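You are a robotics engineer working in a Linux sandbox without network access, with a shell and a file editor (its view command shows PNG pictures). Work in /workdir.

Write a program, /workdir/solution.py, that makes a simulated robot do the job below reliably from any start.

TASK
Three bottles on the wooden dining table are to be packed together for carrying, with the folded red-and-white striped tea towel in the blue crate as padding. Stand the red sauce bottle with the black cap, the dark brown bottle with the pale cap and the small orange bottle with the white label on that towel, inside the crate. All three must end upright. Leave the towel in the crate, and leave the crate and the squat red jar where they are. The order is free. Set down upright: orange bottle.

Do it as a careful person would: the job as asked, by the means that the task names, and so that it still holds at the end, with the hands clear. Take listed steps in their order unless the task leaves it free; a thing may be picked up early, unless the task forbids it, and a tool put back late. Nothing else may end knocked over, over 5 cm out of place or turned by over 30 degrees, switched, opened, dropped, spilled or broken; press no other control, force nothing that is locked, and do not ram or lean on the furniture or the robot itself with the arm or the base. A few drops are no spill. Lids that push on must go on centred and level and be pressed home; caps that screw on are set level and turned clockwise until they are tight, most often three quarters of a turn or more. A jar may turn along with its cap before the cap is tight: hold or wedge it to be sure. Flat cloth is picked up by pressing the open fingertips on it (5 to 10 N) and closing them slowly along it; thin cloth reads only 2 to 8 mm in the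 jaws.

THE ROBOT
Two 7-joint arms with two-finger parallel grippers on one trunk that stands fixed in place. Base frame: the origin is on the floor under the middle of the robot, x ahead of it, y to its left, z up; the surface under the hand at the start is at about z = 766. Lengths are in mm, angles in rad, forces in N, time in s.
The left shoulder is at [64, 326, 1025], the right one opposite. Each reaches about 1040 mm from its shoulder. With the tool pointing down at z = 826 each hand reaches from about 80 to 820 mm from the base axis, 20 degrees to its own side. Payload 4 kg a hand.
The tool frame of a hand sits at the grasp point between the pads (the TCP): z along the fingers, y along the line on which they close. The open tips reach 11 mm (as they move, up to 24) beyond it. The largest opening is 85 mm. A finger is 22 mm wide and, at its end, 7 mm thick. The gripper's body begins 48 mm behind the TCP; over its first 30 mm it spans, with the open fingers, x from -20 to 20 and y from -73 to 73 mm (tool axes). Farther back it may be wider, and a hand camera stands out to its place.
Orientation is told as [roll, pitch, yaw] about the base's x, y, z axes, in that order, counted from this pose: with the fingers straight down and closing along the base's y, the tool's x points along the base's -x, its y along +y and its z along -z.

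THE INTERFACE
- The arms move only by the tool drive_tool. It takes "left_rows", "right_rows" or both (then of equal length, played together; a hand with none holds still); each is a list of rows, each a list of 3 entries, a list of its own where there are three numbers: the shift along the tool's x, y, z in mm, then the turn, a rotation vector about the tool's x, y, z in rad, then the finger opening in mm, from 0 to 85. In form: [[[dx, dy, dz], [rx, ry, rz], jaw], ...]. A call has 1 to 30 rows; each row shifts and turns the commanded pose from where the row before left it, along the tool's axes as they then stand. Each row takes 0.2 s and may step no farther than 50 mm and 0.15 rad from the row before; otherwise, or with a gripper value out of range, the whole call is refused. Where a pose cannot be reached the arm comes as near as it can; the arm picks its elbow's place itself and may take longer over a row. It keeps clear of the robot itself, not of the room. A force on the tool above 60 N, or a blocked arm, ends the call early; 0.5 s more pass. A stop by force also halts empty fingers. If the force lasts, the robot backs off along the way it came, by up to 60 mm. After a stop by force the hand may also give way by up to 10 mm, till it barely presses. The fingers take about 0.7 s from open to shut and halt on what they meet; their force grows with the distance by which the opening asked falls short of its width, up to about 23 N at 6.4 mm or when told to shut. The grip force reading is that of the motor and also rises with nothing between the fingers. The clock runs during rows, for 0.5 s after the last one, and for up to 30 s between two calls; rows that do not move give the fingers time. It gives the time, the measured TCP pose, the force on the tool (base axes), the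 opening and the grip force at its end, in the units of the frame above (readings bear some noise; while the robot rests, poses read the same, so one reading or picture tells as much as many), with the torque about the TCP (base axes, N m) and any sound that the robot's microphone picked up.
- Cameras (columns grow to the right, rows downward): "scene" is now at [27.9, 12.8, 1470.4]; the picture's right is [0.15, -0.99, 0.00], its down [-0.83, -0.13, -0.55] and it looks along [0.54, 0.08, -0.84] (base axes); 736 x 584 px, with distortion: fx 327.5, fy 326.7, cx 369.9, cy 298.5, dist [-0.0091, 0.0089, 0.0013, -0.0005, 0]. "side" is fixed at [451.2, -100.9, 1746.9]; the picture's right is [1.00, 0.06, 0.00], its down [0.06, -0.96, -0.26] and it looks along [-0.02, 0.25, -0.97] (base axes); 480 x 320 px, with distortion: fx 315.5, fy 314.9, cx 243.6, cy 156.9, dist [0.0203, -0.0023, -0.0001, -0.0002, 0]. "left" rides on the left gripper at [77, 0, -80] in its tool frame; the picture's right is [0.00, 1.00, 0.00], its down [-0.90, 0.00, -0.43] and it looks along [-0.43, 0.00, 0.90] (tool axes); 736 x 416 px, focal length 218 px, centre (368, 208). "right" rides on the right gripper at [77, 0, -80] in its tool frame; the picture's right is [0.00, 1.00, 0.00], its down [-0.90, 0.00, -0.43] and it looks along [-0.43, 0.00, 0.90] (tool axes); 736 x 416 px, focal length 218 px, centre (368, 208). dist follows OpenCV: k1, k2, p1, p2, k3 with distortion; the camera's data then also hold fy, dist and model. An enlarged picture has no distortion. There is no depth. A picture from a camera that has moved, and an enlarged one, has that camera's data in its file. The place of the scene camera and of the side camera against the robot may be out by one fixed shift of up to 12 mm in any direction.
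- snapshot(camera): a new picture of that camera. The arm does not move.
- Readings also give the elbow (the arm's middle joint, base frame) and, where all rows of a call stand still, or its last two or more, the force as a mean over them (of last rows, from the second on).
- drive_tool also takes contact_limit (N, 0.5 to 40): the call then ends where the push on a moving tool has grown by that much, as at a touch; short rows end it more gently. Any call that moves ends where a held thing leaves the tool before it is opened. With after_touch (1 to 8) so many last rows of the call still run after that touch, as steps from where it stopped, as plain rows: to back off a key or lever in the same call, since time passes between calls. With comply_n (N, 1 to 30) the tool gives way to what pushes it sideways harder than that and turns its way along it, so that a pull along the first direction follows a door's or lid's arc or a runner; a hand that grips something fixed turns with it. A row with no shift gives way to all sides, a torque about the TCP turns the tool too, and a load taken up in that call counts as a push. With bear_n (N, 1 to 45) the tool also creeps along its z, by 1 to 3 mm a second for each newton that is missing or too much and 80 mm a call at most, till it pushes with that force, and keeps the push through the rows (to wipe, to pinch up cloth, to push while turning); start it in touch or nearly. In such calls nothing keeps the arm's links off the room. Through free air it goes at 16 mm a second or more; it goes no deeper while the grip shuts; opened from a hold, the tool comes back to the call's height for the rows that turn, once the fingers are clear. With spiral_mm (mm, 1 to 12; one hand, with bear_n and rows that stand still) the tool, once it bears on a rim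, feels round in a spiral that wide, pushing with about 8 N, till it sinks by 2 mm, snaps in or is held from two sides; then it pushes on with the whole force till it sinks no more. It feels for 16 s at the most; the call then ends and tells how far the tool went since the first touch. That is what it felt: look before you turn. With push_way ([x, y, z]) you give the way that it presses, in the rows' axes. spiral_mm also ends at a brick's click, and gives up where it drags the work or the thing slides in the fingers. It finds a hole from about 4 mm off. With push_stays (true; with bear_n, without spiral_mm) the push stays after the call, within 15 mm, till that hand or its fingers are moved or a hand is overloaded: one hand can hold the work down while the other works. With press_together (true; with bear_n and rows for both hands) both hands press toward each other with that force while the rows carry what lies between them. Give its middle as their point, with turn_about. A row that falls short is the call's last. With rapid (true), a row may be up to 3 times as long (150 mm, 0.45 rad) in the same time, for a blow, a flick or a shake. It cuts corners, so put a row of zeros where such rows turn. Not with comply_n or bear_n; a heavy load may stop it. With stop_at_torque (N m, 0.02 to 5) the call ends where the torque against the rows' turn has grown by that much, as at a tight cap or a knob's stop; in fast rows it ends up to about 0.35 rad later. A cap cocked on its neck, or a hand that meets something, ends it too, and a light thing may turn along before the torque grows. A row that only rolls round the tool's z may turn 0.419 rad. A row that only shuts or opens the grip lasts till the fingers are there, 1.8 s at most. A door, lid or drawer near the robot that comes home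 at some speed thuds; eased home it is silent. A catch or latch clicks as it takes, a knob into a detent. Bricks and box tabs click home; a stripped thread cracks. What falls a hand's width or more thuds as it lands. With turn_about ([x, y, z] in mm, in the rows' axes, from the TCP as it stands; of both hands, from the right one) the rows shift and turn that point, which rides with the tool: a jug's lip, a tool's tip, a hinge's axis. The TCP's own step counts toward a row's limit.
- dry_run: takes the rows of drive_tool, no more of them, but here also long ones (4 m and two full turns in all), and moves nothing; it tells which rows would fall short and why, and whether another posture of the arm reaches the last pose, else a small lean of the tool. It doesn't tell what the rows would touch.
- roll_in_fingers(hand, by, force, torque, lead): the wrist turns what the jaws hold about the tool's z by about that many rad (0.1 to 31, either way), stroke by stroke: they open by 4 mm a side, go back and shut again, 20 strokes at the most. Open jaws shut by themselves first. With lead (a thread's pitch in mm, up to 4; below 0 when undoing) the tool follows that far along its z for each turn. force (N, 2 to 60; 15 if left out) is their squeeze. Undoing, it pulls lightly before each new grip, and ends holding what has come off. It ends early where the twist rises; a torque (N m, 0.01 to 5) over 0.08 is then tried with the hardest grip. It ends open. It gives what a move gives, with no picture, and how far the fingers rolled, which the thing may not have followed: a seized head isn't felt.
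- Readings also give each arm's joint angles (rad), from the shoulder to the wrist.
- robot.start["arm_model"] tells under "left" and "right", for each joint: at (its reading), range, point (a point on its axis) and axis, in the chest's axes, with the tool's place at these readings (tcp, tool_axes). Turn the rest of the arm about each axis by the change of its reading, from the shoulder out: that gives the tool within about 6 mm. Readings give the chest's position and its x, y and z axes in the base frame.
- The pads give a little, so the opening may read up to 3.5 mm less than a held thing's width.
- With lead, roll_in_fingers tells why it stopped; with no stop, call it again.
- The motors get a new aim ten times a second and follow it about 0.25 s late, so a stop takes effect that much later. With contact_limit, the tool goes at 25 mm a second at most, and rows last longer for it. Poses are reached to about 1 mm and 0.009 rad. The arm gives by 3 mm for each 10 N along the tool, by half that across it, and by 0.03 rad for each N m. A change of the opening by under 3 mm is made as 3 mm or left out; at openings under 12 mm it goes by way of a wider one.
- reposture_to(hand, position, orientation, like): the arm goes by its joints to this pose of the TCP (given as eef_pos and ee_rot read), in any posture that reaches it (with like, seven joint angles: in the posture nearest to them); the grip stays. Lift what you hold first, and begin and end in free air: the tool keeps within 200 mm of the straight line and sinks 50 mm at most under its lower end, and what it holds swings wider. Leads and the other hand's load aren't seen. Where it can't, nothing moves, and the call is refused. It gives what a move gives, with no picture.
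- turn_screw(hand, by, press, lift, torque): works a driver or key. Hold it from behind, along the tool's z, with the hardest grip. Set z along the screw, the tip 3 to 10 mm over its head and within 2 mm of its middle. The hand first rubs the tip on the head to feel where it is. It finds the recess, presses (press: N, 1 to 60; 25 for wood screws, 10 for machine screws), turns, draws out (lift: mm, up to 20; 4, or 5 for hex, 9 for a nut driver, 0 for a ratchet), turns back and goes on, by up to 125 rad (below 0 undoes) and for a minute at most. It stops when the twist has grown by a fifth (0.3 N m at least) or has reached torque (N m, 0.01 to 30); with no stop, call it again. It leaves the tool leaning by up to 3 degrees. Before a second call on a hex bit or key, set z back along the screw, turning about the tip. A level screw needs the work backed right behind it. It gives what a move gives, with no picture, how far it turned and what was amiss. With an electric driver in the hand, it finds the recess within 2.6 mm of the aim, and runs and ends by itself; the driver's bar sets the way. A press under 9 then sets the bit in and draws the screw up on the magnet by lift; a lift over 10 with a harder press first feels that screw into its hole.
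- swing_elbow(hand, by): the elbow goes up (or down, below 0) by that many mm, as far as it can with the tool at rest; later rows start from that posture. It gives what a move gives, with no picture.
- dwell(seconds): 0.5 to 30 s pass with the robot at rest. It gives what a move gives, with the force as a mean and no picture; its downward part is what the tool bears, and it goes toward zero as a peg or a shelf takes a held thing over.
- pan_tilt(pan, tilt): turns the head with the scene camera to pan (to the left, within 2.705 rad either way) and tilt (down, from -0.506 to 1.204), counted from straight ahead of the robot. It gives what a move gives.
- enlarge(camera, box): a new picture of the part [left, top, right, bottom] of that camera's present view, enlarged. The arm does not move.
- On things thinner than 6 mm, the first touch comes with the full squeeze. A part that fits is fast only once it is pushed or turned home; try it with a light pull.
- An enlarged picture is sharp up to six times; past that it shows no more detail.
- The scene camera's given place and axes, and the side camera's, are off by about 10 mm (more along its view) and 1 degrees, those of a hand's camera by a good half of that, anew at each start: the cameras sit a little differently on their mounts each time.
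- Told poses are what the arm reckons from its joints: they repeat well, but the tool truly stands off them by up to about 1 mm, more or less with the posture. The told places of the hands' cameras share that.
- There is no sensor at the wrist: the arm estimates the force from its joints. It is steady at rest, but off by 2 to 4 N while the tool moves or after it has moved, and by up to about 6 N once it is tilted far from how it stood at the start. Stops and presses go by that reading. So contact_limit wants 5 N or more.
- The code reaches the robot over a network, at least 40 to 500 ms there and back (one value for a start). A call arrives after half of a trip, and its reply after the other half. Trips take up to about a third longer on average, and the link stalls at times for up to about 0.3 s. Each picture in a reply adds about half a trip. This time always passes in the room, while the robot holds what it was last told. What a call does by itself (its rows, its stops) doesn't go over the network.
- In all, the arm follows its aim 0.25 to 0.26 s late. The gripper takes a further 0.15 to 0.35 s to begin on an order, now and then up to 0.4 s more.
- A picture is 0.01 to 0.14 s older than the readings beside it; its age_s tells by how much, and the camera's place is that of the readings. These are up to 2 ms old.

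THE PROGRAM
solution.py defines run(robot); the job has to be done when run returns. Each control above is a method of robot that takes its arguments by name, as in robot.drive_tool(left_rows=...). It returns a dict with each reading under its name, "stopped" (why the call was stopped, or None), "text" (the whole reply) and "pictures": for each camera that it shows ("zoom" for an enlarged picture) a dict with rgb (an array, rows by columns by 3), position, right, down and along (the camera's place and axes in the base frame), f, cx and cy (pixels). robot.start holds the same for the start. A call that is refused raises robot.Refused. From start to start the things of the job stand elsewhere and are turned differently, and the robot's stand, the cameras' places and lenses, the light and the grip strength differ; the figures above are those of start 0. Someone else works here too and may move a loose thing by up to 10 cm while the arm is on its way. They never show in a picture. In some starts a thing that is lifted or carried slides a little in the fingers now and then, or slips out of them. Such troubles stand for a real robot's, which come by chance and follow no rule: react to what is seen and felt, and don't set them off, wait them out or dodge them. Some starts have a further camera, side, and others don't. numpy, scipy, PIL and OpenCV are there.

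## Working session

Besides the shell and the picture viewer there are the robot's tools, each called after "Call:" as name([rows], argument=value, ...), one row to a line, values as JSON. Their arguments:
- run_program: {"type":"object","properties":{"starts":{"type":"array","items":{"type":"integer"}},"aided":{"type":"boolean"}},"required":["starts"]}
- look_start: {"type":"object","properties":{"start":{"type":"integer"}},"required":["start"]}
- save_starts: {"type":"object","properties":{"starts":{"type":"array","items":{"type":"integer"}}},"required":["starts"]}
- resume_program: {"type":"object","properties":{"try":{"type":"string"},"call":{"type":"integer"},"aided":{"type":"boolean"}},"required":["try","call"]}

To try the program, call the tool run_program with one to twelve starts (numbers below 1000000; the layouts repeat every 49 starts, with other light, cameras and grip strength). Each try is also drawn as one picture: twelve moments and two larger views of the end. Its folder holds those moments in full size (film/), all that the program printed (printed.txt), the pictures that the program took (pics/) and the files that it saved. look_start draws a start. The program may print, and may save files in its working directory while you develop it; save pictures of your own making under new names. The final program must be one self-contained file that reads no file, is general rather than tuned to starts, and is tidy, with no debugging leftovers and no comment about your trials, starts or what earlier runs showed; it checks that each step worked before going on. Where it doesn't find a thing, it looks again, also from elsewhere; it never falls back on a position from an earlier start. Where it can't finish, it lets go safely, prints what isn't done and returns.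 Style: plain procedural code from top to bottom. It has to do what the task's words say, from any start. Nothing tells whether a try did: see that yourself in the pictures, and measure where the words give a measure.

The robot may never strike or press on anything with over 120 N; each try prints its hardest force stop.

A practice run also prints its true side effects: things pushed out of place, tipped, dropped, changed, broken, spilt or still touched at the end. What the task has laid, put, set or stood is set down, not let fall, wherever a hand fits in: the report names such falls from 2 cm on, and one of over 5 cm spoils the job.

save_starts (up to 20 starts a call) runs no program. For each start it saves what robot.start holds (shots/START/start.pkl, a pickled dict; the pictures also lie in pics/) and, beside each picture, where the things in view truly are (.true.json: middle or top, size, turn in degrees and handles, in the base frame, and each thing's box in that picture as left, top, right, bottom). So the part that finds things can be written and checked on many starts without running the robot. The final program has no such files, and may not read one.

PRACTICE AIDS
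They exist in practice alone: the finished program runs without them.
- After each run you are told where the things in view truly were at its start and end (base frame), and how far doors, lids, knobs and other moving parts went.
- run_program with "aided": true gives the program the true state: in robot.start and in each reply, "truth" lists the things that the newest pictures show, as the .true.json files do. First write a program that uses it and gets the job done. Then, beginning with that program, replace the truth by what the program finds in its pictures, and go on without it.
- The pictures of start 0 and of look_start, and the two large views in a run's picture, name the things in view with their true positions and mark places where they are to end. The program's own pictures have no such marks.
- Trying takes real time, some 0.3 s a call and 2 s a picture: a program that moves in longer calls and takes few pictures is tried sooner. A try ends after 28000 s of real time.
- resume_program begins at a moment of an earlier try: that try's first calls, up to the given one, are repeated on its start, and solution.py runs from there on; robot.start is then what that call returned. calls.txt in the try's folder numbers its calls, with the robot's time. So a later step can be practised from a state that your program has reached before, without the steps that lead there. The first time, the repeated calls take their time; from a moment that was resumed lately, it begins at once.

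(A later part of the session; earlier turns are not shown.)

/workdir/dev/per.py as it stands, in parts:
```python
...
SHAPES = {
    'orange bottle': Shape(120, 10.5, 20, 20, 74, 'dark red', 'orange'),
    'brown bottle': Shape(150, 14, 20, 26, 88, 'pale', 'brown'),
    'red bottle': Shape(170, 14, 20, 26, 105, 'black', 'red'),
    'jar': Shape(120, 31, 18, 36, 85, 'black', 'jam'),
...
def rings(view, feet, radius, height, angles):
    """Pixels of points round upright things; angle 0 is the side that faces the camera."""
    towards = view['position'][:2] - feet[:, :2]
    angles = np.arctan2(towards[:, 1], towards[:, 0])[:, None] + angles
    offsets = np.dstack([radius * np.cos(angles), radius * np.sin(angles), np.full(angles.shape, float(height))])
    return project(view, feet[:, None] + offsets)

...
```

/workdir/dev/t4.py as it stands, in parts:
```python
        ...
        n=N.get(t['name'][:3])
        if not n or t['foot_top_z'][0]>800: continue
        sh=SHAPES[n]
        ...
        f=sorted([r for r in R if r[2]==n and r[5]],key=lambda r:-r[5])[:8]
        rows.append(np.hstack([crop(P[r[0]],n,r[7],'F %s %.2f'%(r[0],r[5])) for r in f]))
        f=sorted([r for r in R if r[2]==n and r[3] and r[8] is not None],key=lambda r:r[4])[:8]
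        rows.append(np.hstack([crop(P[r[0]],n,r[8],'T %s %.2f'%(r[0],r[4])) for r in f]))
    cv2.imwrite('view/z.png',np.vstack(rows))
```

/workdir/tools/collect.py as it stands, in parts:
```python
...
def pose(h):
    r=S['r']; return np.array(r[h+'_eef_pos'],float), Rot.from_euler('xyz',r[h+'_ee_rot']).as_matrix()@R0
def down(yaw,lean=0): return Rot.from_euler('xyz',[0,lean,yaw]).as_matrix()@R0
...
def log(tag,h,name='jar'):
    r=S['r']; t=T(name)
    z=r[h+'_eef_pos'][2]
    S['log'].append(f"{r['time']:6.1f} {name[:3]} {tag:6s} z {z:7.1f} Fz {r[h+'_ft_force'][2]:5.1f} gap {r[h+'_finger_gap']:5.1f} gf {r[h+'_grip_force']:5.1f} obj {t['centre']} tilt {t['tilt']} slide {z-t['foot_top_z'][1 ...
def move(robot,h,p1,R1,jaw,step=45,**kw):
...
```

```bash
cd /workdir && grep -h touch runs/010*/log.txt | awk '{print $2,$5,$7,$(NF-0)}' | head -0; grep -h touch runs/010*/log.txt | cut -c8-60 | sort | awk '{printf "%s %s %s; ", $1,$4,$6}'; cat > main.py <<'E'
"""Stands three bottles on the tea towel in the blue crate.

The head camera gives rough places. Each hand camera is calibrated on the crate's rim and then
measures a bottle right before the hand takes it by the cap. Lengths are in mm, angles in rad.
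"""
from collections import namedtuple
from contextlib import suppress
from types import SimpleNamespace

import cv2
import numpy as np
from scipy.optimize import least_squares
from scipy.spatial.transform import Rotation

# The table and the things on it. Crate and towel are squares, given as (x, y, turn).
TABLE = 766.0
AREA_MIDDLE, AREA_REACH = np.array([560.0, 0.0]), np.array([370.0, 620.0])
CRATE_HALF, CRATE_CORNER, CRATE_RIM = 125.0, 16.0, TABLE + 100.0
TOWEL_HALF, TOWEL_TOP = 80.0, TABLE + 21.0
Shape = namedtuple('Shape', 'height neck shoulder cap_radius radius cap_colour body_colour')
SHAPES = {
    'orange bottle': Shape(120, 101, 72, 10.75, 20.0, 'dark red', 'orange'),
    'brown bottle': Shape(150, 130, 86, 14.25, 25.5, 'pale', 'brown'),
    'red bottle': Shape(170, 151, 102, 14.25, 25.5, 'black', 'red'),
    'jar': Shape(120, 102, 85, 31.0, 36.0, 'black', 'jam'),
}
# Places from the towel's middle. The shortest bottle goes first, so the fingers stay above the rest.
SLOTS = {'orange bottle': (40, 36), 'brown bottle': (-36, 36), 'red bottle': (0, -40)}

# The robot. A hand's attitude is (heading of its camera side, lean of the fingers that way).
UP = np.array([0.0, 0.0, 1.0])
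SIDES = {'left': 1, 'right': -1}
SHOULDERS = {hand: np.array([64.0, 326.0 * side, 1025.0]) for hand, side in SIDES.items()}
PARKING = {hand: np.array([480.0, 450.0 * side, 1130.0]) for hand, side in SIDES.items()}
PARKING_JOINTS = [-0.28, 0.3, 0.0, 1.2, 0.0, 1.6, 0.0]
WRIST_LENGTH, WRIST_REACH = 310.0, 700.0
HOVER = TABLE + 265.0
OPEN = 60.0


class Trouble(Exception):
    """A step did not work."""


# ---------------------------------------------------------------- geometry

def grid(middle, reach, step):
    """All points within reach of the middle, step apart."""
    steps = np.broadcast_to(step, len(middle))
    axes = [np.arange(m - r, m + r + s / 2, s) for m, r, s in zip(middle, reach, steps)]
    return np.stack(np.meshgrid(*axes, indexing='ij'), -1).reshape(-1, len(axes))


def turned(points, angle):
    x, y, cos, sin = points[..., 0], points[..., 1], np.cos(angle), np.sin(angle)
    return np.stack([x * cos - y * sin, x * sin + y * cos], -1)


def square_distance(points, square, half, corner=0.0):
    """Distance from the outline of a square with rounded corners; below zero inside it."""
    beyond = np.abs(turned(points[..., :2] - square[:2], -square[2])) - (half - corner)
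    return np.linalg.norm(np.maximum(beyond, 0), axis=-1) + np.minimum(beyond.max(-1), 0) - corner


def apart(points, other):
    """Distance as seen from above."""
    return np.linalg.norm(points[..., :2] - other[:2], axis=-1)


def tool_axes(attitude):
    heading, lean = attitude
    return Rotation.from_euler('xyz', [np.pi, -lean, heading]).as_matrix()


def gripper_boxes(opening):
    """Middles and half sizes of the fingers, their links, the body and the camera, in tool axes."""
    fingers = [((0, side * (opening / 2 + 5), 1), (12, 6, 21)) for side in (-1, 1)]
    links = [((0, side * (opening / 2 + 14), -32), (20, 20, 18)) for side in (-1, 1)]
    return fingers + links + [((0, 0, -63), (36, 73, 15)), ((70, 0, -85), (30, 45, 25))]


def grip_point(shape, foot, attitude):
    """Where the TCP is while the pads hold the cap of a bottle that has its foot there."""
    return foot + (shape.height - 11) * UP - 9 * tool_axes(attitude)[:, 2]


# ---------------------------------------------------------------- pictures

def view_of(picture):
    """A picture without distortion, together with its camera."""
    rgb, f, cx, cy = np.ascontiguousarray(picture['rgb']), picture['f'], picture['cx'], picture['cy']
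    if picture.get('dist') is not None:
        lens = np.array([[f, 0, cx], [0, picture.get('fy', f), cy], [0, 0, 1]])
        ideal = np.array([[f, 0, cx], [0, f, cy], [0, 0, 1]])
        rgb = cv2.undistort(rgb, lens, np.array(picture['dist'], float), None, ideal)
    return {'rgb': rgb.astype(np.float32), 'f': f, 'centre': np.array([cx, cy]),
            'position': np.array(picture['position'], float),
            'axes': np.array([picture['right'], picture['down'], picture['along']], float)}


def corrected(view, error):
    """The view with its camera shifted and turned, in the camera's own axes."""
    return dict(view, position=view['position'] + error[:3] @ view['axes'],
                axes=Rotation.from_rotvec(error[3:]).as_matrix() @ view['axes'])


def project(view, points):
    local = (points - view['position']) @ view['axes'].T
    return view['centre'] + view['f'] * local[..., :2] / np.maximum(local[..., 2:], 1.0)


def on_plane(view, pixels, z):
    """Where the rays through these pixels reach the height z."""
    rays = (pixels - view['centre']) / view['f'] @ view['axes'][:2] + view['axes'][2]
    length = (z - view['position'][2]) / np.minimum(rays[..., 2:], -1e-3)
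    return (view['position'] + rays * length)[..., :2]


def sample(image, pixels):
    """The image's values at these pixels; NaN outside it."""
    flat = pixels.reshape(-1, 2).astype(np.float32)
    block = np.resize(flat, (len(flat) // 1000 + 1, 1000, 2))
    values = cv2.remap(image, block, None, cv2.INTER_LINEAR, borderValue=(np.nan,) * 4)
    return values.reshape(-1, *image.shape[2:])[:len(flat)].reshape(pixels.shape[:-1] + image.shape[2:])


def ramp(values, zero, one):
    return np.clip((values - zero) / (one - zero), 0, 1)


def add_colours(view):
    """Adds how well each pixel fits each colour, judged against the table's wood to cancel the light."""
    log = np.log(cv2.GaussianBlur(view['rgb'], (0, 0), 0.7) + 8)
    tones = np.dstack([log.mean(2), log[..., 0] - log[..., 1], log[..., 2] - log[..., 1]])
    rows, columns = np.indices(tones.shape[:2])
    area = (np.abs(on_plane(view, np.dstack([columns, rows]), TABLE) - AREA_MIDDLE) < AREA_REACH).all(2)
    light, red, blue = np.moveaxis(tones, 2, 0)
    crate = area & (blue - red > 0.55) & (blue > 0.25)
    wood = tones[area & (red - blue > 0.2) & (light > 3.5)]
    if len(wood) < 1000:
        raise Trouble('the table is not in view')
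    light, red, blue = np.moveaxis(tones - np.median(wood, axis=0), 2, 0)
    grey = ramp(blue, 0.05, 0.15) * ramp(blue, 0.7, 0.55) * ramp(red, -0.5, -0.35)
    view['tones'] = tones
    view['colours'] = {
        'blue': crate.astype(np.float32),
        'pale': grey * ramp(light, -0.35, -0.05) * ramp(red, 0.0, -0.08),
        'black': grey * ramp(light, -0.1, -0.4) * ramp(red, 0.35, 0.1),
        'brown': ramp(light, -0.6, -1.0) * ramp(red, 0.45, 0.3) * ramp(red, -0.35, -0.15),
        'red': ramp(red, 0.55, 0.75),
        'dark red': ramp(red, 0.2, 0.4) * ramp(red, 0.95, 0.8) * ramp(blue, -0.1, 0.05),
        'jam': ramp(red, 0.1, 0.25) * ramp(red, 0.75, 0.6),
        'orange': ramp(red, -0.05, 0.02) * ramp(red, 0.45, 0.3) * ramp(blue, 0.05, -0.1),
    }


def hide_gripper(view, position, axes, opening):
    """Marks the colours as unknown where the fingers and the gripper's body are in the picture."""
    hidden = np.zeros(view['rgb'].shape[:2], np.uint8)
    for middle, half in gripper_boxes(opening)[:-1]:
        corners = position + grid(middle, half, 2 * np.array(half)) @ axes.T
        cv2.fillConvexPoly(hidden, cv2.convexHull(project(view, corners).astype(np.int32)), 1)
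    for colour in view['colours'].values():
        colour[hidden > 0] = np.nan


# ---------------------------------------------------------------- finding the crate and the towel

def crate_outline(view):
    """Pixels on the outer edge of the largest blue patch."""
    blue = cv2.morphologyEx((view['colours']['blue'] > 0.5).astype(np.uint8), cv2.MORPH_OPEN, np.ones((3, 3)))
    patches = cv2.findContours(blue, cv2.RETR_EXTERNAL, cv2.CHAIN_APPROX_NONE)[0]
    if not patches:
        return np.empty((0, 2))
    patch = max(patches, key=cv2.contourArea)
    hull, points = cv2.convexHull(patch), patch[:, 0].astype(float)
    along = np.roll(points, -4, 0) - np.roll(points, 4, 0)
    normals = turned(along, np.pi / 2) / np.maximum(np.linalg.norm(along, axis=1, keepdims=True), 1)
    steps = np.arange(-3, 5.1, 0.25)
    blueness = cv2.GaussianBlur(view['rgb'][..., 2] - view['rgb'][..., 0], (0, 0), 0.7)
    profiles = sample(blueness, points[:, None] + normals[:, None] * steps[:, None])
    falls = np.maximum(profiles[:, :-2] - profiles[:, 2:], 0) ** 3 + 1e-6
    edge = points + normals * (falls @ steps[1:-1] / falls.sum(1))[:, None]
    outermost = np.array([cv2.pointPolygonTest(hull, tuple(point), True) < 3 for point in points])
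    return edge[outermost & np.isfinite(edge).all(1)][::3]


def outline_misfit(view, outline, crate):
    """How far each pixel's ray passes from the crate's outer wall."""
    return np.min([square_distance(on_plane(view, outline, z), crate, CRATE_HALF, CRATE_CORNER)
                   for z in np.linspace(TABLE, CRATE_RIM, 5)], axis=0)


def find_crate(view, tolerance):
    outline = crate_outline(view)
    if len(outline) < 40:
        return None
    middle, sides, degrees = cv2.minAreaRect(on_plane(view, outline, CRATE_RIM).astype(np.float32))
    fit = least_squares(lambda crate: outline_misfit(view, outline, crate), [*middle, np.radians(degrees)],
                        loss='soft_l1', x_scale=[1, 1, 0.01])
    return fit.x if min(sides) > 1.5 * CRATE_HALF and np.median(np.abs(fit.fun)) < tolerance else None


def find_towel(view, crate):
    """The square in the crate that has blue floor just outside its edge and none just inside."""
    squares = grid((crate[0], crate[1], 0), (45, 45, np.pi / 4), (3, 3, np.pi / 40))
    side = np.column_stack([np.ones(9), np.linspace(-0.9, 0.9, 9)])
    edge = np.vstack([turned(side, quarter * np.pi / 2) for quarter in range(4)])
    scores = np.zeros(len(squares))
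    for offset in (-8, -3, 3, 8):
        spots = squares[:, None, :2] + turned(edge * (TOWEL_HALF + offset), squares[:, 2:])
        blue = sample(view['colours']['blue'], project(view, np.insert(spots, 2, TOWEL_TOP - 4, axis=2)))
        scores += np.sign(offset) * np.nan_to_num(blue, nan=0.5).mean(1) / 2
    return squares[scores.argmax()] if scores.max() > 0.4 else None


# ---------------------------------------------------------------- finding the bottles and the jar

def rings(view, feet, radius, height, angles):
    """Pixels of points round upright things with these feet; angle 0 faces the camera."""
    towards = view['position'] - feet
    angles = np.arctan2(towards[:, 1], towards[:, 0])[:, None] + angles
    offsets = np.dstack([radius * np.cos(angles), radius * np.sin(angles), np.full(angles.shape, height)])
    return project(view, feet[:, None] + offsets)


def colour_match(view, shape, feet):
    """From 0 to 1: how well cap and shoulder have their colours, and their surroundings have not."""
    def share(colour, radius, height, angles, unknown=0.0):
        values = sample(view['colours'][colour], rings(view, feet, radius, height, angles))
        return np.nan_to_num(values, nan=unknown).mean(1)

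    around, front = np.linspace(-np.pi, np.pi, 12, endpoint=False), np.linspace(-1.2, 1.2, 7)
    back, flanks = np.linspace(1.4, 2 * np.pi - 1.4, 9), np.array([-1.8, -1.5, -1.2, 1.2, 1.5, 1.8])
    radius, bulge, drop = shape.cap_radius, shape.radius - shape.cap_radius, shape.neck - shape.shoulder
    cap = np.mean([share(shape.cap_colour, 0.3 * radius, shape.height, around),
                   share(shape.cap_colour, 0.75 * radius, shape.height, around),
                   share(shape.cap_colour, 0.8 * radius, shape.neck + 8, front)], axis=0)
    body = np.mean([share(shape.body_colour, radius + part * bulge, shape.neck - part * drop, front)
                    for part in (0.5, 0.8)], axis=0)
    beyond_cap = share(shape.cap_colour, 1.5 * radius, shape.height, back, 0.4)
    beside_cap = share(shape.body_colour, 1.5 * radius, shape.height, back, 0.4)
    below_cap = share(shape.cap_colour, radius + 0.5 * bulge, shape.neck - 0.5 * drop, front, 0.4)
    beside_body = share(shape.body_colour, 1.3 * shape.radius, shape.shoulder, flanks, 0.4)
    return cap * body * (1 - 0.4 * beyond_cap) * (1 - 0.5 * below_cap) * (1 - 0.4 * beside_body)


def edge_match(view, shape, feet):
    """How sharply the picture changes across the outline that cap and shoulder would have."""
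    def contrast(radius, height, angles):
        inner, outer = [sample(view['tones'], rings(view, feet, radius + step, height, angles))
                        for step in (-1.0, 1.0)]
        return np.nan_to_num(np.minimum(np.linalg.norm((inner - outer) * [1, 2, 2], axis=2), 0.8)).mean(1)

    front = np.linspace(-1.5, 1.5, 20)
    flanks = np.concatenate([np.linspace(-1.9, -1.2, 5), np.linspace(1.2, 1.9, 5)])
    return (contrast(shape.cap_radius, shape.height, front + np.pi) + contrast(shape.cap_radius, shape.neck, front)
            + 0.5 * contrast(shape.radius, shape.shoulder, flanks))


def best_fit(view, shape, feet):
    return feet[np.argmax(colour_match(view, shape, feet) + edge_match(view, shape, feet))]


def find_thing(view, shape, crate):
    """The foot at which the view best shows this thing upright, and how well it does."""
    spots = grid(AREA_MIDDLE, AREA_REACH, 4.0)
    feet = np.column_stack([spots, np.where(square_distance(spots, crate, CRATE_HALF) < 0, TOWEL_TOP, TABLE)])
    feet = feet[sample(view['colours'][shape.cap_colour], project(view, feet + shape.height * UP)) > 0.4]
    if not len(feet):
        return None, 0.0
    scores = colour_match(view, shape, feet)
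    return best_fit(view, shape, grid(feet[scores.argmax()], (6, 6, 0), 0.5)), scores.max()
E
cat > dev/t6.py <<'E'
import sys,pickle,glob,time; sys.path.insert(0,'.')
from main import *
np.set_printoptions(precision=2,suppress=True,linewidth=170)
D=[p for f in glob.glob('dev/data*.pkl') for p in pickle.load(open(f,'rb'))]
N={'hot':'red bottle','soy':'brown bottle','pla':'orange bottle','jar':'jar'}
crate=np.array([470,30,0.]); G=grid(AREA_MIDDLE,AREA_REACH,4.); G=np.c_[G,np.where(square_distance(G,crate,125)<0,TOWEL_TOP,TABLE)]
def mk(p):
    v=corrected(view_of(p),p['err']); add_colours(v)
    if p['cam']!='scene':
        s=p['state']; h=p['cam']
        hide_gripper(v,np.array(s[h+'_eef_pos']),Rotation.from_euler('xyz',s[h+'_ee_rot']).as_matrix()@np.diag([-1.,1,-1]),s[h+'_finger_gap'])
    return v
def crop(p,n,foot,txt):
    v=mk(p); sh=SHAPES[n]; F=np.array([foot],float)
    a=np.linspace(0,2*np.pi,24)
    curves=[rings(v,F,r,h,a)[0] for r,h in((sh.cap_radius,sh.height),(sh.radius,sh.shoulder),(sh.radius,0))]
    allp=np.vstack(curves); c=(allp.min(0)+allp.max(0))/2; size=np.clip((allp.max(0)-allp.min(0)).max()*1.6,50,400); k=180/size
    im=v['rgb'].astype(np.uint8)[:,:,::-1].copy(); im[np.isnan(v['colours']['red']),1]+=40
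    M=np.array([[k,0,90-k*c[0]],[0,k,90-k*c[1]]]); im=cv2.warpAffine(im,M,(180,180))
    for q in curves: cv2.polylines(im,[((q-c)*k+90).astype(np.int32)],True,(0,255,0))
    cv2.putText(im,txt,(2,12),0,.42,(0,255,255)); return im
if __name__=='__main__':
  R=[]
  for p in D:
    if p['tag'] in('held',): continue
    v=mk(p)
    for t in p['truth']:
        n=N.get(t['name'][:3])
        if not n or t['foot_top_z'][0]>800: continue
        sh=SHAPES[n]
        F=G[sample(v['colours'][sh.cap_colour],project(v,G+[0,0,sh.height]))>0.4]
        if not len(F): continue
        s=colour_match(v,sh,F); d=np.linalg.norm(F[:,:2]-t['centre'][:2],axis=1); near=d<(50 if p['cam']=='scene' else 25)
        st=s[near].max() if near.any() else 0; sf=s[d>60].max() if (d>60).any() else 0
        ft=best_fit(v,sh,grid(F[near][s[near].argmax()],(6,6,0),.5)) if near.any() else None
        e=apart(ft,np.array(t['centre'])) if near.any() else -1
        must=(p['cam']=='scene') or (p['tag'] in('hover','pre','up','at') and p['name']==t['name'])
        R.append((p['id'],p['tag'],n,must,st,sf,e,F[d>60][s[d>60].argmax()] if sf else None,ft))
  for n in N.values():
    for tags in(('shot','survey'),('end',),('hover',),('pre',),('at',),('up',),('cal',),('over',)):
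      a=np.array([(r[4],r[6]) for r in R if r[2]==n and r[1] in tags and (r[3] or r[4]>.5)]).reshape(-1,2)
      f=sorted([(round(float(r[5]),2),r[0]) for r in R if r[2]==n and r[1] in tags and r[5]],reverse=True)[:2]
      print(n[:3],tags[0],len(a),'true',np.sort(a[:,0])[:4],'err',np.sort(a[:,1])[-3:].round(1),'false',*[x for y in f for x in y])
  P={p['id']:p for p in D}; rows=[]
  for n in list(N.values())[:3]:
        f=sorted([r for r in R if r[2]==n and r[5]],key=lambda r:-r[5])[:9]
        rows.append(np.hstack([crop(P[r[0]],n,r[7],'F %s %.2f'%(r[0],r[5])) for r in f]))
        f=sorted([r for r in R if r[2]==n and r[3] and r[8] is not None and r[1]!='end'],key=lambda r:r[4])[:9]
        rows.append(np.hstack([crop(P[r[0]],n,r[8],'T %s %.2f'%(r[0],r[4])) for r in f]))
  cv2.imwrite('view/z.png',np.vstack(rows))
E
python3 -c "
import sys; sys.path.insert(0,'.')
from main import *
a=tool_axes((0.3,0.4)); b=Rotation.from_euler('xyz',[0,0.4,np.pi+0.3]).as_matrix()@np.diag([-1.,1,-1]); print(abs(a-b).max())"
time python3 dev/t6.py 2>&1 | grep -v Warn
```

```text
hot 954.7 -1.6; hot 954.8 -2.5; hot 954.9 -2.7; hot 955.1 -2.7; hot 955.5 -3.1; hot 957.4 -2.5; hot 958.8 -0.1; hot 961.3 -2.1; pla 903.2 -0.2; pla 904.3 0.6; pla 904.7 1.3; pla 905.0 0.7; pla 907.2 0.9; pla 908.2 1.0; pla 908.2 1.3; pla 910.4 2.9; soy 934.5 -2.0; soy 934.5 -2.8; soy 934.7 -2.9; soy 934.8 -1.4; soy 935.0 -1.6; soy 935.3 -2.0; soy 935.5 -2.1; soy 937.1 -2.0; 2.220446049250313e-16
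red shot 48 true [0.65 0.66 0.67 0.67] err [42.8 45.7 48.2] false 0.38 shot32 0.27 shot6
red end 9 true [0.77 0.8  0.82 0.85] err [16.  22.5 40.1] false 0.34 start33:25 0.29 start11:28
red hover 12 true [0.61 0.65 0.67 0.76] err [1.1 1.4 1.8] false 0.27 start4:28 0.26 start4:25
red pre 11 true [0.56 0.57 0.6  0.61] err [1.  1.1 1.6] false 0.1 start4:26 0.05 start5:8
red at 11 true [0.55 0.59 0.62 0.62] err [1.6 1.6 2.2] false 0.02 start31:15 0.0 start4:27
red up 12 true [0.57 0.6  0.67 0.72] err [2.9 3.2 9.2] false 0.34 start31:18 0.27 start33:24
red cal 20 true [0.55 0.56 0.56 0.57] err [4.1 4.5 5.8] false 0.24 start3:2 0.17 start33:2
red over 7 true [0.56 0.73 0.77 0.79] err [3.2 3.9 7.4] false 0.57 start5:11 0.49 start29:11
bro shot 48 true [0.74 0.75 0.78 0.79] err [26.2 26.3 28.9] false 0.52 shot11 0.5 shot36
bro end 9 true [0.82 0.84 0.88 0.89] err [16.9 23.  38.7] false 0.33 start3:25 0.31 start11:28
bro hover 17 true [0.51 0.54 0.72 0.79] err [ 1.8  9.  10.5] false 0.42 start37:13 0.38 start4:13
bro pre 11 true [0.58 0.77 0.8  0.86] err [1.4 1.5 1.5] false 0.18 start4:14 0.18 start29:20
bro at 11 true [0.09 0.58 0.66 0.67] err [1.8 2.  2.2] false 0.12 start29:21 0.04 start3:9
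bro up 20 true [0.56 0.61 0.66 0.81] err [ 2.   3.  11.7] false 0.43 start4:24 0.42 start31:18
bro cal 28 true [0.53 0.57 0.58 0.63] err [ 7.   9.1 10. ] false 0.45 start33:5 0.41 start31:1
bro over 10 true [0.69 0.7  0.8  0.81] err [2.  2.2 2.7] false 0.43 start5:23 0.43 start37:23
ora shot 48 true [0.46 0.47 0.53 0.56] err [35.3 47.4 51.4] false 0.34 shot36 0.32 start11:0
ora end 9 true [0.27 0.28 0.3  0.32] err [18.8 29.8 44.8] false 0.29 start11:28 0.25 start3:25
ora hover 12 true [0.67 0.67 0.68 0.73] err [1.8 1.8 2.2] false 0.54 start31:7 0.37 start31:13
ora pre 10 true [0.77 0.77 0.78 0.85] err [1.6 2.2 2.5] false 0.33 start4:29 0.18 start4:26
ora at 10 true [0.64 0.65 0.66 0.67] err [1.8 2.  2.5] false 0.22 start4:30 0.16 start4:27
ora up 27 true [0.57 0.68 0.68 0.69] err [1.8 2.2 3. ] false 0.42 start11:21 0.39 start4:24
ora cal 21 true [0.58 0.71 0.75 0.76] err [3.5 3.6 7.5] false 0.46 start11:5 0.43 start4:5
ora over 18 true [0.56 0.64 0.68 0.7 ] err [2.5 2.8 3.6] false 0.39 start11:20 0.38 start31:26
jar shot 48 true [0.36 0.43 0.55 0.6 ] err [32.2 33.5 37.5] false 0.36 shot26 0.35 shot20
jar end 9 true [0.66 0.67 0.68 0.69] err [27.7 32.2 37.9] false 0.28 start5:25 0.25 start11:28
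jar hover 2 true [0.67 0.73] err [1.1 1.4] false 0.41 start3:13 0.25 start11:16
jar pre 0 true [] err [] false 0.21 start3:20 0.18 start5:20
jar at 0 true [] err [] false 0.2 start3:21 0.18 start31:21
jar up 8 true [0.59 0.66 0.66 0.68] err [ 7.  10.  12.4] false 0.29 start33:24 0.29 start11:27
jar cal 17 true [0.58 0.61 0.62 0.63] err [6.  6.  7.8] false 0.24 start3:5 0.23 start3:6
jar over 13 true [0.53 0.56 0.61 0.62] err [4.5 6.3 8.1] false 0.43 start3:17 0.39 start5:23
real	0m32.883s
user	0m31.708s
sys	0m1.521s
```

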